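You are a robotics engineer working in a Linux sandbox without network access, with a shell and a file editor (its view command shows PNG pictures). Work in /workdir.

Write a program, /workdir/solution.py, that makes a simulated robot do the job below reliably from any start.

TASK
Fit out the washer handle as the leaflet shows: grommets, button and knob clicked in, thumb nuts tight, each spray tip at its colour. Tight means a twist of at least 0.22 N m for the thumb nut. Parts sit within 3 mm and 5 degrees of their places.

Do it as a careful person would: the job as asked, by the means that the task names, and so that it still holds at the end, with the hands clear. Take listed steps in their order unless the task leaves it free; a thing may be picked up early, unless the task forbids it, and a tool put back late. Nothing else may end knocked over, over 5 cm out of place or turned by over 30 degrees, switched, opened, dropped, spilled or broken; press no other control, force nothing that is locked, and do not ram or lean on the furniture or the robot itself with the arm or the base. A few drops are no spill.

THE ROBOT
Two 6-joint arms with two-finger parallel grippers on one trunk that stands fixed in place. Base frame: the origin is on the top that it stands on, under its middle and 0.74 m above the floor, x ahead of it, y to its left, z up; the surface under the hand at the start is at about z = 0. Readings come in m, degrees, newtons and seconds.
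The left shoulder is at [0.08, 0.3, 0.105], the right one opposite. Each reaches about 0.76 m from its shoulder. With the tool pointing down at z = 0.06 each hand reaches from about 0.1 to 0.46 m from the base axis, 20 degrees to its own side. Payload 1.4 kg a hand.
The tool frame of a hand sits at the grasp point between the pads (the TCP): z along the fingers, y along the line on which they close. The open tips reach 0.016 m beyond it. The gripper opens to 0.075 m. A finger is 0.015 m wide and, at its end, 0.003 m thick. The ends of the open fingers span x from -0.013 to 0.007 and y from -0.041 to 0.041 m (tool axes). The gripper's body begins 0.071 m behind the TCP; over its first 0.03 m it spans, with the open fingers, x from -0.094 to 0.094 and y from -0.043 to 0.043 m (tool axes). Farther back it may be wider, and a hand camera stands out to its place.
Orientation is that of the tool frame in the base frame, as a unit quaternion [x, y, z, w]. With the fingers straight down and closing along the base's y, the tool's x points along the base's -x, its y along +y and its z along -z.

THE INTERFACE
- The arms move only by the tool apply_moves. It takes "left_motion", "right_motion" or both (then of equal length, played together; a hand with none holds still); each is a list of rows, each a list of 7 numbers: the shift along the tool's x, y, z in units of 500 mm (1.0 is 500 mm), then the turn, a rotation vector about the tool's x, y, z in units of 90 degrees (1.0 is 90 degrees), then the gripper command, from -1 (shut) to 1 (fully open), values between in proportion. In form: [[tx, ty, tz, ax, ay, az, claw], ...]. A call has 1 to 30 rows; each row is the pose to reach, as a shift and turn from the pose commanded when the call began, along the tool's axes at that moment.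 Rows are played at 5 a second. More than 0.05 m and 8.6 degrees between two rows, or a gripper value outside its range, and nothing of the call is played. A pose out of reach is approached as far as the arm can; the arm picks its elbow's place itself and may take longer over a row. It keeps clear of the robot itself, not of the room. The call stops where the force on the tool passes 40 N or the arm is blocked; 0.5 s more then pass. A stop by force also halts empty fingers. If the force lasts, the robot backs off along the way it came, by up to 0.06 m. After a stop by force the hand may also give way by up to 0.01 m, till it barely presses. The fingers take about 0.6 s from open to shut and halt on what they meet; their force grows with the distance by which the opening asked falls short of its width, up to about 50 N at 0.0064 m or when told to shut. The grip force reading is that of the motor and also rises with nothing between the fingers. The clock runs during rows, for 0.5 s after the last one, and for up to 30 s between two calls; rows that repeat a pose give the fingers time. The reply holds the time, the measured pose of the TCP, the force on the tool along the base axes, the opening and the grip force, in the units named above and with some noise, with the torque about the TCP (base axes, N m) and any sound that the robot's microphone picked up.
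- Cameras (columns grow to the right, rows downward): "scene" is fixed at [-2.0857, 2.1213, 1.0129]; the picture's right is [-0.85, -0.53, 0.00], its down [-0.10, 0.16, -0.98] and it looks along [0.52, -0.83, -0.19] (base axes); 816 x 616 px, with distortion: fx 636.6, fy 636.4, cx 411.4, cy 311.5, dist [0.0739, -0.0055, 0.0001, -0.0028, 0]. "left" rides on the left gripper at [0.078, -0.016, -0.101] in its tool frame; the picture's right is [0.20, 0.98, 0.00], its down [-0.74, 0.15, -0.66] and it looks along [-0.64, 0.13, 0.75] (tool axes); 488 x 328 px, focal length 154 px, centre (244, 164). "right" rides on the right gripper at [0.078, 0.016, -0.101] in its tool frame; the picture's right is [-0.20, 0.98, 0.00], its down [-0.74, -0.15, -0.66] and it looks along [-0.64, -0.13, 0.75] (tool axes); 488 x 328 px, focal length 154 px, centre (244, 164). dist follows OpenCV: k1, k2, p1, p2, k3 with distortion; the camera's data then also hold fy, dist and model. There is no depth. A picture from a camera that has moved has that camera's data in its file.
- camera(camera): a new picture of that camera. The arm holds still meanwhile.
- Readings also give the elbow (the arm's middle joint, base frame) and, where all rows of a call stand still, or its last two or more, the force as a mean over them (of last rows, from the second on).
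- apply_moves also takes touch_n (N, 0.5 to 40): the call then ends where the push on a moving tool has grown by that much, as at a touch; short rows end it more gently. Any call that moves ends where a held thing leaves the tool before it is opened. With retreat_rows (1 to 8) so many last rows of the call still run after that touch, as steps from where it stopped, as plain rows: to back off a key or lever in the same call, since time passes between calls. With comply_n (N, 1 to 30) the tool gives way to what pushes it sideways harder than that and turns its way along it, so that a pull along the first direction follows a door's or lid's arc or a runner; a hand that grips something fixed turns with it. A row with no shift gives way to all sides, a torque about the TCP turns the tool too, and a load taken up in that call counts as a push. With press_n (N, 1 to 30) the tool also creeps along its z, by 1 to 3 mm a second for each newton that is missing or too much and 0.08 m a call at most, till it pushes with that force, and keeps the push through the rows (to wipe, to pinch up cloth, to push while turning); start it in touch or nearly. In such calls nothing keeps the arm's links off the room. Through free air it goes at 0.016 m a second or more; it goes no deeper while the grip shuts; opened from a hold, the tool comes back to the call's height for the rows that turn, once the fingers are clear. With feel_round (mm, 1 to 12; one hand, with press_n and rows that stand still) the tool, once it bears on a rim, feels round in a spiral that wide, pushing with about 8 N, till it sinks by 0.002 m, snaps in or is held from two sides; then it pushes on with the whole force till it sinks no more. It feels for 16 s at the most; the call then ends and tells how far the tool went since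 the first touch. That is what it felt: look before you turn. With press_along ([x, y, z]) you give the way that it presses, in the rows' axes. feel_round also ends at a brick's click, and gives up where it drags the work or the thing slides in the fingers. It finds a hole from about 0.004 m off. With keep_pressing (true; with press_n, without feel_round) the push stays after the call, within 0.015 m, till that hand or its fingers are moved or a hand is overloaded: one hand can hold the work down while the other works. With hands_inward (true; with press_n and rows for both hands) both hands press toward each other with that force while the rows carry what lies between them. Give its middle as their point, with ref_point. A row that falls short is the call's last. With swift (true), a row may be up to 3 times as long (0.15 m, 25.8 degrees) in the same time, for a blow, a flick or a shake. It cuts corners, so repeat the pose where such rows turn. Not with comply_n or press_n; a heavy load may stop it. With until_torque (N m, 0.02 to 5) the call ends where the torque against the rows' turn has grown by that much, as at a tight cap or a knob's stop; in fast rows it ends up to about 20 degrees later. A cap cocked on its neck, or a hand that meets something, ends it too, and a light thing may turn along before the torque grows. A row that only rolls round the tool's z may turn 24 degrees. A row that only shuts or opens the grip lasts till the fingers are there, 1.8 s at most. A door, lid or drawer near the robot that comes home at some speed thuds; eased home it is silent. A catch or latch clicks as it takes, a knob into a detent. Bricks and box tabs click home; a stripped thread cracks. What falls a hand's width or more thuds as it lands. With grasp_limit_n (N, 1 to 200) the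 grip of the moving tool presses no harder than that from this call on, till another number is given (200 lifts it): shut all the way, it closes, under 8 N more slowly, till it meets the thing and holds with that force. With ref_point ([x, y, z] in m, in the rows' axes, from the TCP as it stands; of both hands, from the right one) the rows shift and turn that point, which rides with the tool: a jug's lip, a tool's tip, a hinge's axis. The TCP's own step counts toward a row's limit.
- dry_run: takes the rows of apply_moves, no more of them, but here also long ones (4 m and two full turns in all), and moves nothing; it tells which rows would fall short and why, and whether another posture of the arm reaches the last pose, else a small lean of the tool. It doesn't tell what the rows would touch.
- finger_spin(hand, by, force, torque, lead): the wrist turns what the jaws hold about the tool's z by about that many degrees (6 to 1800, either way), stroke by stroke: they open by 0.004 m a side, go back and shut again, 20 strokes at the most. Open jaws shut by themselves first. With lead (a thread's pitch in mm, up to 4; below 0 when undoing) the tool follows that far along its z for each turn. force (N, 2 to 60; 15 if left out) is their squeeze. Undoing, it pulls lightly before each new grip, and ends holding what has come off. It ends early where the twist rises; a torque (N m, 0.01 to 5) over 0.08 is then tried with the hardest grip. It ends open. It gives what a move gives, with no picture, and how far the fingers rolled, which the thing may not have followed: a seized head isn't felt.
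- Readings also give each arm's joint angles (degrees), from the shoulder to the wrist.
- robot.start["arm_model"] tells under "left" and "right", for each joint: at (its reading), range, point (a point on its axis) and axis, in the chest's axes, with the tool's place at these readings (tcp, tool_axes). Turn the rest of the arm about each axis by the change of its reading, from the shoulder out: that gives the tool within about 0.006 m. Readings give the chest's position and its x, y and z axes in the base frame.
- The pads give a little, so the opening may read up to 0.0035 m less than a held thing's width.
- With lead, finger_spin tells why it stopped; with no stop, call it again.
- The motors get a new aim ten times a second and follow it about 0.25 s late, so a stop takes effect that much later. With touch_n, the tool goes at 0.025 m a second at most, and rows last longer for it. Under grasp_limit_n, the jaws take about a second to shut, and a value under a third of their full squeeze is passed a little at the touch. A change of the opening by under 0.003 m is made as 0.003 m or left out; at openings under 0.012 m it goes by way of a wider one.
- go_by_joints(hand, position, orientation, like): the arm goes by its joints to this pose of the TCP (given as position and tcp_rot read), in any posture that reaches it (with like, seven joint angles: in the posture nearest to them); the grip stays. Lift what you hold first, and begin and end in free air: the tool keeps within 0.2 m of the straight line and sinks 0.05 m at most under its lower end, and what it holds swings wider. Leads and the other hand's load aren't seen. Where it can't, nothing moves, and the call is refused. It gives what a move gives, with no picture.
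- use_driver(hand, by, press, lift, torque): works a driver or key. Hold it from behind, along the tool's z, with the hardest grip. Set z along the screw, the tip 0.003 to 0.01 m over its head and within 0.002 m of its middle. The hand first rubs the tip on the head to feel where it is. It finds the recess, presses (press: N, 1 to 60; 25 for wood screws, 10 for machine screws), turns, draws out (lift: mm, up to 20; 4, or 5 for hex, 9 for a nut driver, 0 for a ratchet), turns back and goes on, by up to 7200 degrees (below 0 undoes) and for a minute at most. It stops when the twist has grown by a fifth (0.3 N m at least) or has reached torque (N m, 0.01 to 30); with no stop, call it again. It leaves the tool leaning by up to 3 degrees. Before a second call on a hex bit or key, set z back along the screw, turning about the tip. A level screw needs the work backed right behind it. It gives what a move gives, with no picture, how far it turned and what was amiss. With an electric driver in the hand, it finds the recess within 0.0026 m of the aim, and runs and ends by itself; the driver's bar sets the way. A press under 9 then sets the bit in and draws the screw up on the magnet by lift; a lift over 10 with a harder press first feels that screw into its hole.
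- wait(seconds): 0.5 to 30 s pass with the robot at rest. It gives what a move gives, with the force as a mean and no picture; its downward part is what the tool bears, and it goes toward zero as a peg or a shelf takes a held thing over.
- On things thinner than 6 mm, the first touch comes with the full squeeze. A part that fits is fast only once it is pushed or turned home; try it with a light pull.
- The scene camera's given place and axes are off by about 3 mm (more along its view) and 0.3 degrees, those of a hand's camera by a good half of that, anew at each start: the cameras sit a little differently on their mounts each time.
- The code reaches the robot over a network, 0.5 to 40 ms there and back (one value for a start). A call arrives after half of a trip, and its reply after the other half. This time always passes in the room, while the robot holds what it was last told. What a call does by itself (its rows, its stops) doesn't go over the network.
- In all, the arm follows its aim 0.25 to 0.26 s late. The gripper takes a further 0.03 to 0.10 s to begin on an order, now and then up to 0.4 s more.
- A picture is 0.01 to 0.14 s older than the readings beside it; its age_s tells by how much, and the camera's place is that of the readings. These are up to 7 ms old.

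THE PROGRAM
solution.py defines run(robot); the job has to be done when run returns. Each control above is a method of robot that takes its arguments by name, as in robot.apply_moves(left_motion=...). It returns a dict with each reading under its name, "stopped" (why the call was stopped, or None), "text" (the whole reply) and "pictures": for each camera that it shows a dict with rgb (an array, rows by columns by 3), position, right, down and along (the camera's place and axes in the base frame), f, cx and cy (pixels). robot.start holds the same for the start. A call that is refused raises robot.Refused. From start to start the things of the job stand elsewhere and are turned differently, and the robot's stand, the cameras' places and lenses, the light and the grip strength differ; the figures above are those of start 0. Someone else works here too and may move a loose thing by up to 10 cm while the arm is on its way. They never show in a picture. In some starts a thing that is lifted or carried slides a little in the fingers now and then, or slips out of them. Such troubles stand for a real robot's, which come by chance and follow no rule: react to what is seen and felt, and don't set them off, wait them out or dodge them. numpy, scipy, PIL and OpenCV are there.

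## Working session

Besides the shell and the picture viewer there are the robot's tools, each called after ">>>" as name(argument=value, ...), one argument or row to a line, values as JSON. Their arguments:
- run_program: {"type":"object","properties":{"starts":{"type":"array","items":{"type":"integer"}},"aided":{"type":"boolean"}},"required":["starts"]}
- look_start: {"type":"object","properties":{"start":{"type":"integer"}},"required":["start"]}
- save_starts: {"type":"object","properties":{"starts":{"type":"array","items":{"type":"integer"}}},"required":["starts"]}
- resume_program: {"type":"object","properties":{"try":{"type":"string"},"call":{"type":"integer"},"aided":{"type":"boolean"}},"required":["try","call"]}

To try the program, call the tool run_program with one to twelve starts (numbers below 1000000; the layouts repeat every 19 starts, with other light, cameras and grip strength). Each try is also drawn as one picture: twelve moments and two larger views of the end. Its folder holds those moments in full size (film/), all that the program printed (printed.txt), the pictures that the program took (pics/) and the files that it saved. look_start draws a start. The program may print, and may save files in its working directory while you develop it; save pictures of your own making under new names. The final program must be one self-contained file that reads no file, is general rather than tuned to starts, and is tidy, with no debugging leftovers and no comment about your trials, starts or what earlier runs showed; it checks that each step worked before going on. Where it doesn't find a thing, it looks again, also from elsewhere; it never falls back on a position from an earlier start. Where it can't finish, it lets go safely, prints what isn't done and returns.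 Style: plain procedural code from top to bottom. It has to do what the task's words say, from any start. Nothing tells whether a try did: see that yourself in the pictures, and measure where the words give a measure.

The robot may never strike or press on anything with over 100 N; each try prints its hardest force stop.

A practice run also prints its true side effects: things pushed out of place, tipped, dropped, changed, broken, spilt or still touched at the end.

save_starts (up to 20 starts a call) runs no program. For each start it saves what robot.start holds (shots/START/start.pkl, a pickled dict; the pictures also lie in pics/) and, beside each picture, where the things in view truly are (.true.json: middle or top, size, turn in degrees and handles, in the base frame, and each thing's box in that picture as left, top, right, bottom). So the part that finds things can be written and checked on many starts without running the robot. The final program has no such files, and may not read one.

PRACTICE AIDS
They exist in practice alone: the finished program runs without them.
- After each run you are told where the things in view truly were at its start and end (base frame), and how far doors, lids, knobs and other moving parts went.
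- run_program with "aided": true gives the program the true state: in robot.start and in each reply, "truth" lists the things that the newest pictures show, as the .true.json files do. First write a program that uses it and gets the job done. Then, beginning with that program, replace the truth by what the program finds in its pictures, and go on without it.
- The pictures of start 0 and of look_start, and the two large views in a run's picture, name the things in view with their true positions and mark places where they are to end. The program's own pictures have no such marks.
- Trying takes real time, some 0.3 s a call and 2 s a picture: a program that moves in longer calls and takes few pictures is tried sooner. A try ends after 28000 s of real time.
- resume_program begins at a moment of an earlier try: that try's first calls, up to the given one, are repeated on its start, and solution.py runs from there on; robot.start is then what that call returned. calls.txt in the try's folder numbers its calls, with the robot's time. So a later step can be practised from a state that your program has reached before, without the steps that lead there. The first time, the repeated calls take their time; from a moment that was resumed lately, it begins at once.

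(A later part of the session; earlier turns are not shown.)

```bash
cd /workdir; wc src/*.py dev/*.py; ls runs
```

```text
   407   2250  15958 src/p1_core.py
   320   2075  16150 src/p2_scene.py
   323   2064  16199 src/p3_start.py
   124   1095   7844 src/p4_parts.py
   300   2175  16708 src/p5_find.py
   166   1274   9229 src/p6_plan.py
   106    579   4641 src/p7_work.py
    26    118   1361 dev/aid.py
    81    233   3774 dev/b1.py
   105    314   5880 dev/ba.py
    29     95   1686 dev/ba2.py
    33    110   2603 dev/ba3.py
    24     77   1219 dev/base0.py
    41    139   3131 dev/col.py
    16     48    783 dev/data.py
    13     20    903 dev/e1.py
    32     78   1673 dev/e2.py
    28     66   1746 dev/e3.py
    18     49   1003 dev/e4.py
    22     87   1411 dev/e5.py
    58    254   4544 dev/e6.py
    30    146   2261 dev/e7.py
    34    121   2208 dev/err.py
    17     57    764 dev/fr.py
    15     48    684 dev/fr2.py
    16     48    961 dev/fr3.py
    25    106   2001 dev/fr4.py
    16     68   1322 dev/fr5.py
    76    252   4026 dev/harness.py
    29     68   1293 dev/k1.py
    37    108   1759 dev/kin0.py
    13     48    785 dev/rect.py
    74    259   6175 dev/shape.py
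    32    127   2861 dev/shape2.py
    15     52   1000 dev/show.py
    41    117   2281 dev/shp.py
    14     54    934 dev/studs.py
    26     68   1565 dev/su.py
    16     57    780 dev/t1.py
    16     51    849 dev/t2.py
    17     64    993 dev/t3.py
    20     97   1310 dev/t4.py
    17     94   1255 dev/tf.py
    18     94   1181 dev/tp.py
  2886  15404 157694 total
002_start1
003_start1
004_start1
005_start0
005_start1
005_start3
005_start8
006_start1
007_start3
008_start3
009_start3
010_start3
011_start0
011_start13
012_start0
013_start1
013_start10
013_start13
013_start14
013_start16
013_start17
013_start4
013_start6
013_start7
013_start8
014_start1
014_start2
014_start6
015_start1
015_start17
015_start9
```

```bash
cd /workdir; cat src/p1_core.py
```

```text
"""Fit out the washer handle as its leaflet shows.

All places are in the work frame: its origin lies on the bench under the middle of the handle's panel,
x points from the robot to the handle's grip, z up. Each arm calibrates itself against the panel and
the board in every picture that its hand camera takes.
"""
import functools
import itertools
import re
from types import SimpleNamespace as Record

import cv2
import numpy as np
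from scipy import ndimage
from scipy.spatial import ConvexHull
from scipy.spatial.transform import Rotation

cv2.setNumThreads(1)
DEG = np.pi / 180
UP = np.array([0.0, 0.0, 1.0])
job = Record()

# ---------------------------------------------------------------- geometry


def rot_x(a):
    c, s = np.cos(a), np.sin(a)
    return np.array([[1, 0, 0], [0, c, -s], [0, s, c]])


def rot_y(a):
    c, s = np.cos(a), np.sin(a)
    return np.array([[c, 0, s], [0, 1, 0], [-s, 0, c]])


def rot_z(a):
    c, s = np.cos(a), np.sin(a)
    return np.array([[c, -s, 0], [s, c, 0], [0, 0, 1]])


def turn(vector):
    return cv2.Rodrigues(np.asarray(vector, float))[0]


def turn_of(matrix):
    return Rotation.from_matrix(matrix).as_rotvec()


def norm(v):
    return np.sqrt(np.sum(np.square(v), axis=-1))


def unit(v):
    return v / (norm(v)[..., None] + 1e-12)


def cross(a, b):
    a, b = np.asarray(a), np.asarray(b)
    return a[..., [1, 2, 0]] * b[..., [2, 0, 1]] - a[..., [2, 0, 1]] * b[..., [1, 2, 0]]


def wrap(a):
    return (a + np.pi) % (2 * np.pi) - np.pi


def frame(position, rotation=None):
    T = np.eye(4)
    T[:3, 3] = position
    if rotation is not None:
        T[:3, :3] = rotation
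    return T


def inverse(T):
    return frame(-T[:3, :3].T @ T[:3, 3], T[:3, :3].T)


def apply(T, points):
    return np.asarray(points, float) @ T[:3, :3].T + T[:3, 3]


def shifted(T, shift):
    return frame(T[:3, 3] + shift, T[:3, :3])


def nudged(T, step):
    """T shifted by step[:3] and turned about its own origin by step[3:], both in the outer frame."""
    return frame(T[:3, 3] + step[:3], turn(step[3:]) @ T[:3, :3])


def step_between(A, B):
    return np.r_[B[:3, 3] - A[:3, 3], turn_of(B[:3, :3] @ A[:3, :3].T)]


def aligning(a, b):
    """The shortest turn that takes direction a to direction b."""
    axis = cross(a, b)
    if norm(axis) < 1e-9:
        axis = cross(a, [0.6, 0.64, 0.48]) * 1e-9
    return turn(unit(axis * 1e6) * np.arctan2(norm(cross(a, b)), np.dot(a, b)))


FINGERS_DOWN = np.diag([-1.0, 1.0, -1.0])


def tool_axes(heading, pitch=0.0, roll=0.0):
    """Fingers down, the camera facing the heading; with a pitch the fingertips point ahead."""
    return rot_z(heading) @ rot_y(-pitch) @ rot_x(roll) @ FINGERS_DOWN


# ---------------------------------------------------------------- the arms' kinematics

UPPER_ARM, FOREARM, WRIST_LINK = 0.264, np.array([0.245, 0.0, 0.06]), 0.074
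HAND_LINK = np.array([-0.044, 0.0, -0.1663])
JOINT_LOW = np.array([-145, -86, -66, -176, -86, -116]) * DEG
JOINT_HIGH = np.array([145, 116, 83.5, -3.5, 86, 116]) * DEG
STIFFNESS = np.array([80.0, 80.0, 80.0, 10.0, 10.0, 10.0])
FRICTION = np.array([0.28, 0.45, 0.8, 0.7, 0.66, 0.63]) * DEG
LOAD_FRICTION = np.array([0, 0.078, 0, 0, 0, 0]) * DEG
BACKLASH = np.array([0.12, 0.04, 0.0, 0.03, 0.08, 0.08]) * DEG
LINK_WEIGHT = np.array([0.0, 1.4, 1.0, 0.45, 0.4, 0.6]) * 9.81

# An arm's calibration: base shift and turn, joint zeros, camera shift and turn, and sag per N m.
BASE, ZEROS, MOUNT, SAG = slice(0, 6), slice(6, 12), slice(12, 18), slice(18, 24)
MODEL_MEAN = np.r_[np.zeros(18), np.array([0, 0.045, 0.12, 0.6, 1.2, 0]) * DEG]
MODEL_SPREAD = np.r_[0.3, 0.3, 0.008, np.array([0.25, 0.3, 10, 0.3, 0.7, 1.0, 2.5, 1.5, 2.5]) * DEG,
                     [0.0016] * 3, [0.15 * DEG] * 3, np.array([0.001, 0.03, 0.1, 0.5, 1.0, 0.001]) * DEG]


def chain(side, q):
    """The joints' points and axes and the tool's pose in the robot's base frame."""
    R0 = rot_z(q[0])
    R1, R2, R3 = R0 @ rot_y(q[1]), R0 @ rot_y(q[1] + q[2]), R0 @ rot_y(q[1] + q[2] + q[3])
    R5 = R3 @ rot_x(q[4]) @ rot_z(q[5])
    foot = np.array([0.06, 0.3 * side, 0.105])
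    shoulder = foot + 0.02 * R0[:, 0]
    elbow = shoulder + UPPER_ARM * R1[:, 2]
    wrist = elbow + R2 @ FOREARM
    hand = wrist - WRIST_LINK * R3[:, 2]
    points = np.array([foot, shoulder, elbow, wrist, hand, hand])
    axes = np.array([UP, R0[:, 1], R0[:, 1], R0[:, 1], R3[:, 0], R5[:, 2]])
    return points, axes, frame(hand + R5 @ HAND_LINK, R5 @ FINGERS_DOWN)


def solve_joints(side, T):
    """The joint angles for tool poses (..., 4, 4) in the base frame; NaN where out of reach."""
    R = T[..., :3, :3] @ FINGERS_DOWN
    w = T[..., :3, 3] - R @ HAND_LINK - [0.06, 0.3 * side, 0.105]
    q0 = np.arctan2(w[..., 1], w[..., 0])
    c, s = np.cos(q0)[..., None], np.sin(q0)[..., None]
    ahead, across = c * R[..., 0, :] + s * R[..., 1, :], c * R[..., 1, :] - s * R[..., 0, :]
    pitch = np.arctan2(ahead[..., 2], R[..., 2, 2])
    x = norm(w[..., :2]) - 0.02 + WRIST_LINK * np.sin(pitch)
    z = w[..., 2] + WRIST_LINK * np.cos(pitch)
    a, b, d = UPPER_ARM, norm(FOREARM), np.hypot(x, z)
    with np.errstate(invalid="ignore"):
        q1 = np.arctan2(x, z) - np.arccos((a * a + d * d - b * b) / (2 * a * d))
        q2 = np.pi - np.arccos((a * a + b * b - d * d) / (2 * a * b)) - np.arctan2(FOREARM[0], FOREARM[2])
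    q4 = np.arcsin(np.clip(-across[..., 2], -1, 1))
    return np.stack([q0, q1, q2, pitch - q1 - q2, q4, np.arctan2(across[..., 0], across[..., 1])], -1)


def weight_torque(side, q):
    points, axes, tool = chain(side, q)
    middles = np.vstack([(points[:5] + points[1:]) / 2, apply(tool, [-0.04, 0, -0.1])])
    weight = np.cumsum(LINK_WEIGHT[::-1])[::-1]
    moment = np.cumsum((middles * LINK_WEIGHT[:, None])[::-1], 0)[::-1] - points * weight[:, None]
    return np.sum(cross(moment, -UP) * axes, 1)


def base_frame(model):
    return frame(model[:3], turn(model[3:6]))


def true_chain(arm, q, lag, model=None, torque=None):
    """As chain, but for the calibrated arm and in the work frame."""
    model = arm.model if model is None else model
    torque = weight_torque(arm.side, q) if torque is None else torque
    points, axes, tool = chain(arm.side, q + model[ZEROS] + model[SAG] * torque - lag)
    base = base_frame(model)
    return apply(base, points), axes @ base[:3, :3].T, base @ tool


def tool_pose(arm):
    """Where the tool is now: by the calibrated joints, corrected by the last picture."""
    return arm.fix @ true_chain(arm, arm.q, arm.lag)[2]


def rough_joints(arm, T):
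    torque = np.array([0, 6.0, 5.0, 0.2, 0, 0])
    return solve_joints(arm.side, inverse(base_frame(arm.model)) @ T) - arm.model[ZEROS] - arm.model[SAG] * torque


def joints_for(arm, T):
    q = solve_joints(arm.side, inverse(arm.fix @ base_frame(arm.model)) @ T) - arm.model[ZEROS]
    return q - arm.model[SAG] * weight_torque(arm.side, q)


def joint_room(q):
    """The least distance of any joint from its limit; negative where the pose is out of reach."""
    return np.nan_to_num(np.minimum(q - JOINT_LOW, JOINT_HIGH - q).min(-1), nan=-1.0)


def jacobian(arm, q, point):
    points, axes, _ = true_chain(arm, q, 0.0)
    return np.vstack([cross(axes, point - points).T, axes.T])


def camera_mount(arm, model=None):
    return nudged(arm.mount, (arm.model if model is None else model)[MOUNT])


def camera_model(arm, q, lag, torque, model):
    """The hand camera's pose and how it changes with each number of the calibration."""
    points, axes, tool = true_chain(arm, q, lag, model, torque)
    camera = tool @ camera_mount(arm, model)
    eye = camera[:3, 3]
    J = np.zeros((6, 24))
    J[:, BASE] = np.eye(6)
    J[:3, 3:6] = cross(np.eye(3), eye - model[:3]).T
    J[:, ZEROS] = np.vstack([cross(axes, eye - points).T, axes.T])
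    J[:3, 12:15] = J[3:, 15:18] = tool[:3, :3]
    J[:, SAG] = J[:, ZEROS] * torque
    return camera, J


def calibrate(arm, rounds=1):
    """Fit the arm's calibration to all camera poses that its pictures have given."""
    for _ in range(rounds):
        H = np.diag(arm.spread ** -2.0)
        g = H @ (arm.mean - arm.model)
        for seen, weight in arm.finger_sightings:
            H[MOUNT, MOUNT] += weight
            g[MOUNT] += weight @ (seen - arm.model[MOUNT])
        for q, lag, torque, seen, weight in arm.sightings:
            camera, J = camera_model(arm, q, lag, torque, arm.model)
            miss = step_between(camera, seen)
            if rounds == 1:
                weight = weight / max(1.0, miss @ weight @ miss / 15)
            H += J.T @ weight @ J
            g += J.T @ weight @ miss
        arm.doubt = np.linalg.inv(H)
        arm.model = arm.model + arm.doubt @ g


# ---------------------------------------------------------------- moving

OPEN_WIDTH = 0.075


def take_readings(reply):
    for arm in job.arms:
        j, s = np.array(reply[arm.name + "_joint angles"]), arm.side
        q = np.array([-s * j[0], j[1], j[3] - 90, j[4] - 90, s * (j[5] - 90), s * j[6]]) * DEG
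        points, axes, tool = chain(s, q)
        J = cross(axes, tool[:3, 3] - points).T
        q += np.linalg.solve(J.T @ J + 0.02 * np.eye(6), J.T @ (reply[arm.name + "_position"] - tool[:3, 3]))
        if arm.q is not None:
            arm.lag = np.clip(arm.lag + q - arm.q, -BACKLASH, BACKLASH)
        arm.q = q
        arm.width = reply[arm.name + "_gripper_width"]
        arm.force = np.array(reply[arm.name + "_ft_force"])
    job.reply = reply
    job.heard += re.findall(r"\w+", " ".join(re.findall(r"heard: (.*)", reply["text"])))
    return reply


def anchor(arm):
    """Command the pose that the arm stands in, so that the commanded pose is known again."""
    arm.aim = np.clip(arm.q, JOINT_LOW, JOINT_HIGH)
    T = chain(arm.side, arm.aim)[2]
    take_readings(job.robot.go_by_joints(hand=arm.name, position=T[:3, 3].tolist(),
                                         orientation=Rotation.from_matrix(T[:3, :3]).as_quat().tolist(),
                                         like=list(job.reply[arm.name + "_joint angles"])))
    arm.anchored = True


def small_steps(side, a, b):
    """Joint aims from a to b, each within a row's limits of the one before."""
    for count in itertools.count(1):
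        aims = [a + (b - a) * k / count for k in range(count + 1)]
        poses = [chain(side, aim)[2] for aim in aims]
        steps = np.array([step_between(A, B) for A, B in zip(poses, poses[1:])])
        if norm(steps[:, :3]).max() < 0.048 and norm(steps[:, 3:]).max() < 8.2 * DEG:
            return aims[1:]


def play(arm, aims, width=None, **options):
    """Send joint aims as rows. Gives whether all of them were played."""
    if width is not None:
        arm.claw = float(np.clip(2 * width / OPEN_WIDTH - 1, -1, 1))
    if np.isnan(aims).any():
        return False
    if not arm.anchored:
        anchor(arm)
    aims = [arm.aim, *np.clip(aims, JOINT_LOW - DEG, JOINT_HIGH + DEG)]
    fine = [aim for a, b in zip(aims, aims[1:]) for aim in small_steps(arm.side, a, b)]
    for first in range(0, len(fine), 20):
        start = inverse(chain(arm.side, arm.aim)[2])
        poses = [start @ chain(arm.side, aim)[2] for aim in fine[first:first + 20]]
        rows = [np.r_[T[:3, 3] / 0.5, turn_of(T[:3, :3]) / (np.pi / 2), arm.claw].tolist() for T in poses]
        reply = take_readings(job.robot.apply_moves(**{arm.name + "_motion": rows}, **options))
        if reply["stopped"]:
            arm.aim, arm.anchored = arm.q.copy(), False
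            return False
        arm.aim = fine[first:first + 20][-1]
    return True


def friction_of(arm, q):
    """By how much each joint's aim has to lead it before it moves."""
    return FRICTION + LOAD_FRICTION * np.abs(weight_torque(arm.side, q))


def with_friction(arm, path):
    """Aims that lead each joint by its friction, so that the joints themselves follow the path."""
    aims, last, friction = [], arm.q, friction_of(arm, path[-1])
    lead, lag = np.zeros(6), arm.lag
    for q in path:
        moving = np.abs(q - last) > 0.1 * DEG
        lead = np.where(moving, np.sign(q - last) * friction, lead)
        lag = np.where(moving, np.sign(q - last) * BACKLASH, lag)
        last = np.where(moving, q, last)
        aims.append(q + lead + lag)
    return aims


def line(A, B, stride=0.035, sweep=6.5 * DEG):
    step = step_between(A, B)
    count = int(max(norm(step[:3]) / stride, norm(step[3:]) / sweep)) + 1
    return [nudged(A, step * (k + 1) / count) for k in range(count)]


def follow(arm, poses, width=None, rest=1, **options):
    path = [q for q in (joints_for(arm, T) for T in poses) if not np.isnan(q).any()]
    if not path:
        return False
    aims = with_friction(arm, path)
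    done = play(arm, aims + aims[-1:] * rest, width, **options)
    return done and len(path) == len(poses)


def move_straight(arm, goal, stride=0.02, **options):
    return follow(arm, line(tool_pose(arm), goal, stride), **options)


def set_grip(arm, width, rows=2, **options):
    return play(arm, [arm.aim] * rows, width, **options)


def adjust(arm, change):
    """Turn some joints by small angles, taking up their friction and backlash first. The others stay stuck."""
    way, lead, friction = np.sign(change), arm.aim - arm.q, friction_of(arm, arm.q)
    lead = way * np.clip(lead * way, 0.9 * friction, 1.6 * friction)
    aim = arm.q + np.where(change != 0, change + lead + way * BACKLASH - arm.lag, 0)
    return play(arm, [aim, aim])


def touchdown(arm, point, height):
    """The joints and the tool's pose once the shoulder alone has brought a point of the tool to a height."""
    q = arm.q.copy()
    for _ in range(4):
        pose = arm.fix @ true_chain(arm, q, arm.lag)[2]
        q[1] += (height - apply(pose, point)[2]) / jacobian(arm, q, apply(pose, point))[2, 1]
    return q, pose


def over(arm, goal, gap):
    """The joints from which the shoulder alone lowers the tool by the gap, into the goal pose."""
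    q = joints_for(arm, goal)
    return q + np.eye(6)[1] * gap / jacobian(arm, np.nan_to_num(q), goal[:3, 3])[2, 1]


def settle(arm, goal, point=(0, 0, 0), gap=0.0, across=0.0012, height=0.0012, lean=2.5 * DEG, yaw=None, tries=6):
    """Bring a point of the tool to its place in the goal pose, or the gap above it on the shoulder's arc.

    The big joints stick and slip by millimetres, so the wrist does the last of it. Gives how far it is off.
    """
    target = apply(goal, point)
    for attempt in range(tries + 1):
        rise = apply(tool_pose(arm), point)[2] - target[2] - gap
        q, pose = touchdown(arm, point, target[2]) if gap else (arm.q, tool_pose(arm))
        miss, twist = (target - apply(pose, point))[:2], step_between(pose, goal)[3:]
        turned = yaw is not None and abs(twist[2]) > yaw
        change = np.zeros(6)
        if attempt == tries:
            break
        if norm(miss) > 0.006 or norm(twist) > lean and attempt < 3:
            change = np.nan_to_num(over(arm, goal, gap) + arm.lag - arm.q)
            change[np.abs(change) < 0.15 * DEG] = 0
        elif abs(rise) > height and attempt < tries - 2:
            change[1] = -rise / jacobian(arm, arm.q, target)[2, 1]
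        elif norm(miss) > across or turned:
            J = jacobian(arm, q, target)[[0, 1, 5], 3:] * [[1], [1], [0.1 if yaw else 0]] * [1, 1, turned]
            change[3:] = np.linalg.solve(J.T @ J + 1e-4 * np.eye(3), J.T @ np.r_[miss, 0.1 * twist[2]])
            change[np.abs(change) < 0.04 * DEG] = 0
        if not change.any() or not adjust(arm, np.clip(change, -5 * DEG, 5 * DEG)):
            break
    return norm(miss)


def pushing(arm, goal, force, point):
    """The aim at which the tool, held up in the goal pose, pushes down at a point with a force."""
    q = joints_for(arm, goal)
    give = (jacobian(arm, np.nan_to_num(q), point)[:3].T @ (-force * UP)) * (1.1 / STIFFNESS + arm.model[SAG])
    friction = friction_of(arm, arm.q)
    return q + give + np.clip(give, -friction, friction)
```

```bash
cd /workdir; cat src/p2_scene.py
```

```text
# ---------------------------------------------------------------- shapes and their edges


def box(x0, x1, y0, y1, z0, z1, paint=None, pose=None):
    return Record(kind="box", low=np.array([x0, y0, z0]), high=np.array([x1, y1, z1]), paint=paint, pose=pose)


def drum(radius, z0, z1, paint=None, x=0.0, y=0.0, bore=0.0, pose=None):
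    return Record(kind="drum", low=np.array([x - radius, y - radius, z0]), high=np.array([x + radius, y + radius, z1]),
                  at=np.array([x, y]), radius=radius, bore=bore, paint=paint, pose=pose)


def placed(solids, T):
    return [Record(**{**vars(solid), "pose": T if solid.pose is None else T @ solid.pose}) for solid in solids]


def distance_to(solid, points):
    """How far points lie outside a solid; negative inside it."""
    if solid.pose is not None:
        points = (points - solid.pose[:3, 3]) @ solid.pose[:3, :3]
    out = np.maximum(solid.low - points, points - solid.high)
    if solid.kind == "drum":
        out = np.stack([norm(points[..., :2] - solid.at) - solid.radius, out[..., 2]], -1)
    return norm(np.maximum(out, 0)) + np.minimum(out.max(-1), 0)


def segment(a, b, gap):
    """Points along an edge, each with the edge's direction."""
    a, b = np.array(a, float), np.array(b, float)
    count = max(1, int(norm(b - a) / gap))
    along = (np.arange(count)[:, None] + 0.5) / count
    return np.hstack([a + along * (b - a), np.tile(unit(b - a), (count, 1))])


def circle(x, y, z, radius, gap):
    t = np.linspace(0, 2 * np.pi, max(8, int(6.3 * radius / gap)), endpoint=False)
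    return np.c_[x + radius * np.cos(t), y + radius * np.sin(t), z + 0 * t, -np.sin(t), np.cos(t), 0 * t]


def rectangle(x0, x1, y0, y1, z, gap, inset=0.0):
    corners = np.array([[x0, y0, z], [x1, y0, z], [x1, y1, z], [x0, y1, z], [x0, y0, z]])
    return np.vstack([segment(a + unit(b - a) * inset, b - unit(b - a) * inset, gap)
                      for a, b in zip(corners, corners[1:])])


def with_contrast(edges, contrast=(0, 0, 0)):
    """Add how the colour changes from outside to inside an outline; zeros where that is not known."""
    return np.hstack([edges, np.tile(unit(np.array(contrast, float)), (len(edges), 1))])


def ray_spans(solid, starts, ways, shrink=0.0):
    """Where rays enter and leave a solid, in multiples of their ways; a miss enters after it leaves."""
    if solid.pose is not None:
        starts, ways = (starts - solid.pose[:3, 3]) @ solid.pose[:3, :3], ways @ solid.pose[:3, :3]
    ways = ways + 1e-12
    axes = slice(0, 3) if solid.kind == "box" else slice(2, 3)
    a = (solid.low[axes] + shrink - starts[..., axes]) / ways[..., axes]
    b = (solid.high[axes] - shrink - starts[..., axes]) / ways[..., axes]
    enter, leave = np.minimum(a, b).max(-1), np.maximum(a, b).min(-1)
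    if solid.kind == "box":
        return enter, leave
    x, y, dx, dy = starts[..., 0] - solid.at[0], starts[..., 1] - solid.at[1], ways[..., 0], ways[..., 1]
    dd, along, off = dx * dx + dy * dy, x * dx + y * dy, x * x + y * y
    square = along * along - dd * (off - (solid.radius - shrink) ** 2)
    root = np.sqrt(np.maximum(square, 0))
    enter = np.maximum((-along - root) / dd, enter)
    leave = np.where(square > 0, np.minimum((root - along) / dd, leave), enter - 1)
    if solid.bore:
        root = np.sqrt(np.maximum(along * along - dd * (off - (solid.bore + shrink) ** 2), 0))
        inner, outer = (-along - root) / dd, (root - along) / dd
        enter, leave = (np.where((enter > inner) & (enter < outer), outer, enter),
                        np.where((leave > inner) & (leave < outer), inner, leave))
    return enter, leave


def hidden(points, eye, solids, shrink=0.0002):
    covered = np.zeros(len(points), bool)
    for solid in solids:
        enter, leave = ray_spans(solid, points, eye - points, shrink)
        covered |= (leave > np.maximum(enter, 0)) & (enter < 1)
    return covered


# ---------------------------------------------------------------- the handle on its board

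BOARD_Z, RACK_Z, PANEL_Z = 0.012, 0.032, 0.0462
TIP_COLOURS = ["red", "yellow", "green", "white", "blue"]
TIP_HOLES = [np.array([0.06, 0.1 - 0.05 * k]) for k in range(5)]
BUTTON_HOLE, SPINDLE, CLEANER_HOLE = np.array([-0.04, 0.065]), np.array([-0.04, 0.0]), np.array([-0.04, -0.065])
STUD_X, PIN_X, STUD_Y = -0.06, -0.03, 0.145
RACK_HOLES = [np.array([-0.105 + 0.05 * k, -0.34]) for k in range(5)]
LABEL_X = 0.0334

BOARD = box(-0.14, 0.18, -0.43, 0.43, 0, BOARD_Z)
RACK = box(-0.125, 0.165, -0.355, -0.325, BOARD_Z, RACK_Z)
PANEL = box(-0.09, 0.09, -0.19, 0.19, PANEL_Z - 0.004, PANEL_Z)
TUBES = [box(-0.12, 0.15, s * 0.19 - 0.016, s * 0.19 + 0.016, BOARD_Z, 0.04) for s in (-1, 1)]
TUBES.append(box(0.133, 0.167, -0.19, 0.19, BOARD_Z, 0.04))
FIXTURE = [BOARD, RACK, PANEL] + TUBES
BENCH = box(-1, 1, -2, 2, -0.2, 0)
POSTS = [drum(0.003, PANEL_Z, PANEL_Z + height, x=x, y=y) for height, x, y in
         [(0.021, STUD_X, STUD_Y), (0.021, STUD_X, -STUD_Y), (0.009, PIN_X, STUD_Y), (0.009, PIN_X, -STUD_Y),
          (0.012, *SPINDLE)]]
# The leaflet and the washing behind the board.
BACKDROP = [box(0, 0.2, -0.22, 0.22, -0.1, 0.33, pose=frame([0.198, 0, 0], rot_y(36 * DEG))),
            box(0.205, 0.42, -0.51, -0.25, 0, 0.07), box(0.24, 0.42, -0.51, -0.25, 0, 0.145)]

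LABEL_COLOURS = np.array([(180, 35, 35), (220, 185, 30), (50, 140, 60), (200, 200, 200), (50, 80, 180)])
FIXTURE_EDGES = np.vstack(
    [with_contrast(rectangle(-0.09, 0.09, -0.19, 0.19, PANEL_Z, 0.008, 0.004), (-1, -1, -1)),
     with_contrast(circle(*BUTTON_HOLE, PANEL_Z, 0.0102, 0.003)),
     with_contrast(circle(*CLEANER_HOLE, PANEL_Z, 0.0033, 0.002), (-1, -1, -1)),
     with_contrast(rectangle(-0.137, 0.177, -0.427, 0.427, BOARD_Z, 0.012, 0.004), (0.5, 0.6, 1)),
     with_contrast(rectangle(-0.125, 0.165, -0.355, -0.325, RACK_Z, 0.008, 0.002))]
    + [with_contrast(circle(*hole, PANEL_Z, 0.0095, 0.004)) for hole in TIP_HOLES]
    + [with_contrast(circle(*hole, RACK_Z, 0.006, 0.004)) for hole in RACK_HOLES]
    + [with_contrast(rectangle(LABEL_X - 0.0079, LABEL_X + 0.0079, y - 0.0204, y + 0.0204, PANEL_Z + 0.0005,
                               0.003, 0.003), colour - 62) for (_, y), colour in zip(TIP_HOLES, LABEL_COLOURS)])

# ---------------------------------------------------------------- pictures

POSE_NOISE = np.diag(np.r_[[0.0006] * 3, [0.15 * DEG] * 3] ** 2)


def project(view, points):
    local = (points - view.pose[:3, 3]) @ view.pose[:3, :3]
    return local[..., :2] / np.maximum(local[..., 2:], 1e-3) * view.f + view.centre, local[..., 2]


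def sample(image, pixels, how=cv2.INTER_LINEAR):
    pixels = pixels.astype(np.float32)
    return cv2.remap(image, pixels[..., 0], pixels[..., 1], how)


def in_sight(view, pixels, depth):
    """Whether pixels lie in the picture and are not covered by the hand."""
    height, width = view.free.shape
    u, v = np.clip(pixels[..., 0], 0, width - 1), np.clip(pixels[..., 1], 0, height - 1)
    return (depth > 0.02) & view.free[np.rint(v).astype(int), np.rint(u).astype(int)]


def find_edges(view, edges, reach):
    """Search the picture across each model edge. Gives the edges found, their pixels, normals and weights."""
    pixels, depth = project(view, edges[:, :3])
    keep = np.flatnonzero(in_sight(view, pixels, depth))
    if not len(keep):
        return keep, np.zeros((0, 2)), np.zeros((0, 2)), np.zeros(0)
    pixels = pixels[keep]
    along = unit(project(view, edges[keep, :3] + 1e-4 * edges[keep, 3:6])[0] - pixels)
    normals = along[:, ::-1] * [1, -1]
    offsets = np.arange(-reach - 1, reach + 1.01, 0.5)
    grid = pixels[:, None] + offsets[:, None] * normals[:, None]
    profile = sum(sample(view.image, grid + k * along[:, None], cv2.INTER_CUBIC) for k in (-0.5, 0.5)) / 2
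    change, contrast, offsets = profile[:, 2:] - profile[:, :-2], edges[keep, None, 6:9], offsets[2:-2]
    slope = np.where(contrast.any(-1), np.maximum(np.sum(change * contrast, -1), 0), norm(change))
    left, mid, right = slope[:, :-2], slope[:, 1:-1], slope[:, 2:]
    score = np.where((mid >= left) & (mid >= right), np.sqrt(mid) * np.exp(-(offsets / reach) ** 2 * 0.6), 0)
    best = (np.arange(len(keep)), score.argmax(1))
    offset = offsets[best[1]] + 0.25 * (left - right)[best] / np.minimum((left - 2 * mid + right)[best], -1e-6)
    weights = np.where((score[best] > 0) & (mid[best] > 7), np.minimum(mid[best] / 22, 1), 0)
    return keep, pixels + normals * offset[:, None], normals, weights


def edge_misses(view, points, pixels, normals):
    """How far the found edges lie from the points, and how a shift of each point changes that."""
    at, depth = project(view, points)
    gradient = np.c_[normals * view.f, -np.sum(normals * (at - view.centre), 1)] / depth[:, None]
    return np.sum((pixels - at) * normals, 1), gradient @ view.pose[:3, :3].T


def fit_camera(view, start, doubt, reaches, edges=None):
    """Fit the camera's pose to the fixture's edges. Gives the fit's weight, its hits and their share."""
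    expected, prior = view.pose, np.linalg.inv(doubt)
    view.pose, eye = start, start[:3, 3]
    if edges is None:
        edges = FIXTURE_EDGES[norm(FIXTURE_EDGES[:, :3] - eye) < 0.5]
        edges = edges[~hidden(edges[:, :3], eye, FIXTURE + view.covers)]
    for reach in reaches:
        keep, pixels, normals, weights = find_edges(view, edges, reach)
        points = edges[keep, :3]
        if reach > 6:
            on_label = np.abs(points[:, 2] - PANEL_Z - 0.0005) < 1e-4
            weights = weights * edges[keep, 6:].any(1) * np.where(on_label, 0.3, 1)
        for _ in range(3):
            miss, gradient = edge_misses(view, points, pixels, normals)
            J = -np.hstack([gradient, cross(points - view.pose[:3, 3], gradient)])
            w = weights / (1 + (miss / (0.22 * reach)) ** 2) ** (2 if reach < 6 else 1) / (0.4 * min(reach, 6)) ** 2
            H = J.T @ (J * w[:, None])
            step = np.linalg.solve(H + prior, J.T @ (w * miss) + prior @ step_between(view.pose, expected))
            view.pose = nudged(view.pose, step)
    hits = np.sum((np.abs(miss) < 0.6) & (weights > 0))
    return H, hits, hits / max(len(keep), 1)


def snapshot(arm):
    """A picture of the arm's camera, placed where the calibration expects it."""
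    picture = job.robot.camera(camera=arm.name)["pictures"][arm.name]
    read = frame(picture["position"], np.c_[picture["right"], picture["down"], picture["along"]])
    q = solve_joints(arm.side, read @ inverse(arm.mount))
    if not np.isnan(q).any():
        arm.lag, arm.q = np.clip(arm.lag + q - arm.q, -BACKLASH, BACKLASH), q
    view = Record(arm=arm, image=picture["rgb"].astype(np.float32), f=picture["f"], q=arm.q, lag=arm.lag,
                  centre=np.array([picture["cx"], picture["cy"]]) - 0.5, width=arm.width,
                  torque=weight_torque(arm.side, arm.q), covers=[], free=free_of_hand(arm, arm.width), maps=None)
    expect_camera(view)
    for part in job.parts:
        if part.pose is not None:
            view.covers += placed(part.kind.solids, tool_pose(arm) @ arm.grip if part is arm.held else part.pose)
    return view


def expect_camera(view):
    view.pose, J = camera_model(view.arm, view.q, view.lag, view.torque, view.arm.model)
    view.doubt = J @ view.arm.doubt @ J.T + POSE_NOISE


def sighting(view, weight):
    return view.q, view.lag, view.torque, view.pose, weight @ np.linalg.inv(np.eye(6) + POSE_NOISE @ weight)


def learn_from(view, weight):
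    arm = view.arm
    arm.sightings.append(sighting(view, weight))
    if len(arm.sightings) > 60:
        del arm.sightings[14 + len(job.views) % 30]
    calibrate(arm, 3 if len(arm.sightings) < 6 else 1)


def look(arm, learn=True):
    """Take a picture, find the camera's pose in it and correct the arm's calibration by that."""
    view = snapshot(arm)
    expected = view.pose
    blur = np.sqrt(np.trace(view.doubt[:3, :3]) / 0.16 ** 2 + np.trace(view.doubt[3:, 3:])) * view.f
    reaches = [r for r in (14, 9, 6, 4) if r < 2.2 * blur] + [3, 2, 1.5]
    weight, hits, share = fit_camera(view, expected, view.doubt * 2, reaches)
    view.fitted, view.share = hits > 25 and share > 0.45, share
    if not view.fitted:
        view.pose = expected
    elif learn:
        learn_from(view, weight)
    arm.fix = view.pose @ inverse(camera_model(arm, view.q, view.lag, view.torque, arm.model)[0])
    job.views.append(view)
    return view


def recalibrate(arm):
    """Fit all of the arm's pictures again, now that its calibration tells well where to search."""
    sightings = []
    for view in [view for view in job.views if view.arm is arm]:
        expect_camera(view)
        expected = view.pose
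        weight, hits, view.share = fit_camera(view, expected, view.doubt * 4, (4, 3, 2, 1.5))
        view.fitted = hits > 25 and view.share > 0.45
        if view.fitted:
            sightings.append(sighting(view, weight))
        else:
            view.pose = expected
    arm.sightings, arm.fix = sightings or arm.sightings, np.eye(4)
    calibrate(arm)
    calibrate(arm)


def sight_fingers(view):
    """Learn from the open fingers' outline how the camera sits on the hand."""
    arm = view.arm
    own = Record(image=view.image, f=view.f, centre=view.centre, free=np.ones_like(view.free), pose=camera_mount(arm))
    edges = finger_edges(arm.side, view.width)
    weight, _, share = fit_camera(own, own.pose, np.diag(MODEL_SPREAD[MOUNT] ** 2), (4, 3, 2, 1.5), edges)
    if share > 0.75:
        arm.finger_sightings.append((step_between(arm.mount, own.pose), weight / 12))


def top_view(view, xs, ys, z):
    grid = np.stack(np.broadcast_arrays(xs[:, None], ys[None, :], z), -1)
    pixels, depth = project(view, grid)
    return np.where(in_sight(view, pixels, depth)[..., None], sample(view.image, pixels), np.float32(70))


def find_panel(arm):
    """Find the panel by its row of coloured labels, with no calibration to go by."""
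    view = snapshot(arm)
    cell, expected, guesses = 0.003, view.pose, []
    pattern = np.full((14, 92, 3), 62, np.float32)
    for k, colour in enumerate(LABEL_COLOURS[::-1]):
        left = round(39 + (k - 2) * 0.05 / cell)
        pattern[4:10, left:left + 14] = colour
    xs, ys = np.arange(-0.15, 0.25, cell), np.arange(-0.4, 0.4, cell)
    spread = np.array([0, 0, 0.008, 3 * DEG, 3 * DEG, 5 * DEG])
    for attempt in range(240):
        near = guesses[attempt % 4][1] if attempt >= 120 else expected
        view.pose = nudged(near, job.random.normal(size=6) * spread * (0.3 if attempt >= 120 else 1))
        match = cv2.matchTemplate(top_view(view, xs, ys, PANEL_Z), pattern, cv2.TM_CCOEFF_NORMED)
        _, score, _, (column, row) = cv2.minMaxLoc(np.nan_to_num(match))
        guesses.append((score, shifted(view.pose, [LABEL_X - xs[row] - 6.5 * cell, -ys[column] - 45.5 * cell, 0])))
        guesses.sort(key=lambda guess: -guess[0])
    fits, labels = [], frame([LABEL_X, 0, PANEL_Z])
    for k, tilt in enumerate(np.arange(-9, 9.1, 1.5) * DEG):
        view.pose, start = expected, labels @ frame([0, 0, 0], rot_y(tilt)) @ inverse(labels) @ guesses[k % 3][1]
        fits.append((*fit_camera(view, start, view.doubt, (20, 15, 10, 7, 5, 4, 3, 2, 1.5)[k % 2:]), view.pose))
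    weight, hits, share, view.pose = max(fits, key=lambda fit: fit[1])
    if guesses[0][0] < 0.5 or hits < 150 or share < 0.6:
        return False
    view.fitted, view.share = True, share
    job.views.append(view)
    learn_from(view, weight)
    calibrate(arm, 3)
    return True


def make_arm(name, side):
    right, along = unit(np.array([0.2028 * side, 0.9792, 0])), unit(np.array([-0.643, 0.1332 * side, 0.7541]))
    right = unit(right - along * (right @ along))
    mean = MODEL_MEAN.copy()
    mean[:2] = [-0.3, -0.1]
    return Record(name=name, side=side, q=None, aim=None, lag=np.zeros(6), claw=1.0, anchored=False, parked=False,
                  fix=np.eye(4), mean=mean, model=mean.copy(), spread=MODEL_SPREAD.copy(),
                  doubt=np.diag(MODEL_SPREAD ** 2), sightings=[], finger_sightings=[], held=None, grip=None,
                  mount=frame([0.078, -0.0161 * side, -0.1013], np.c_[right, cross(along, right), along]))
```

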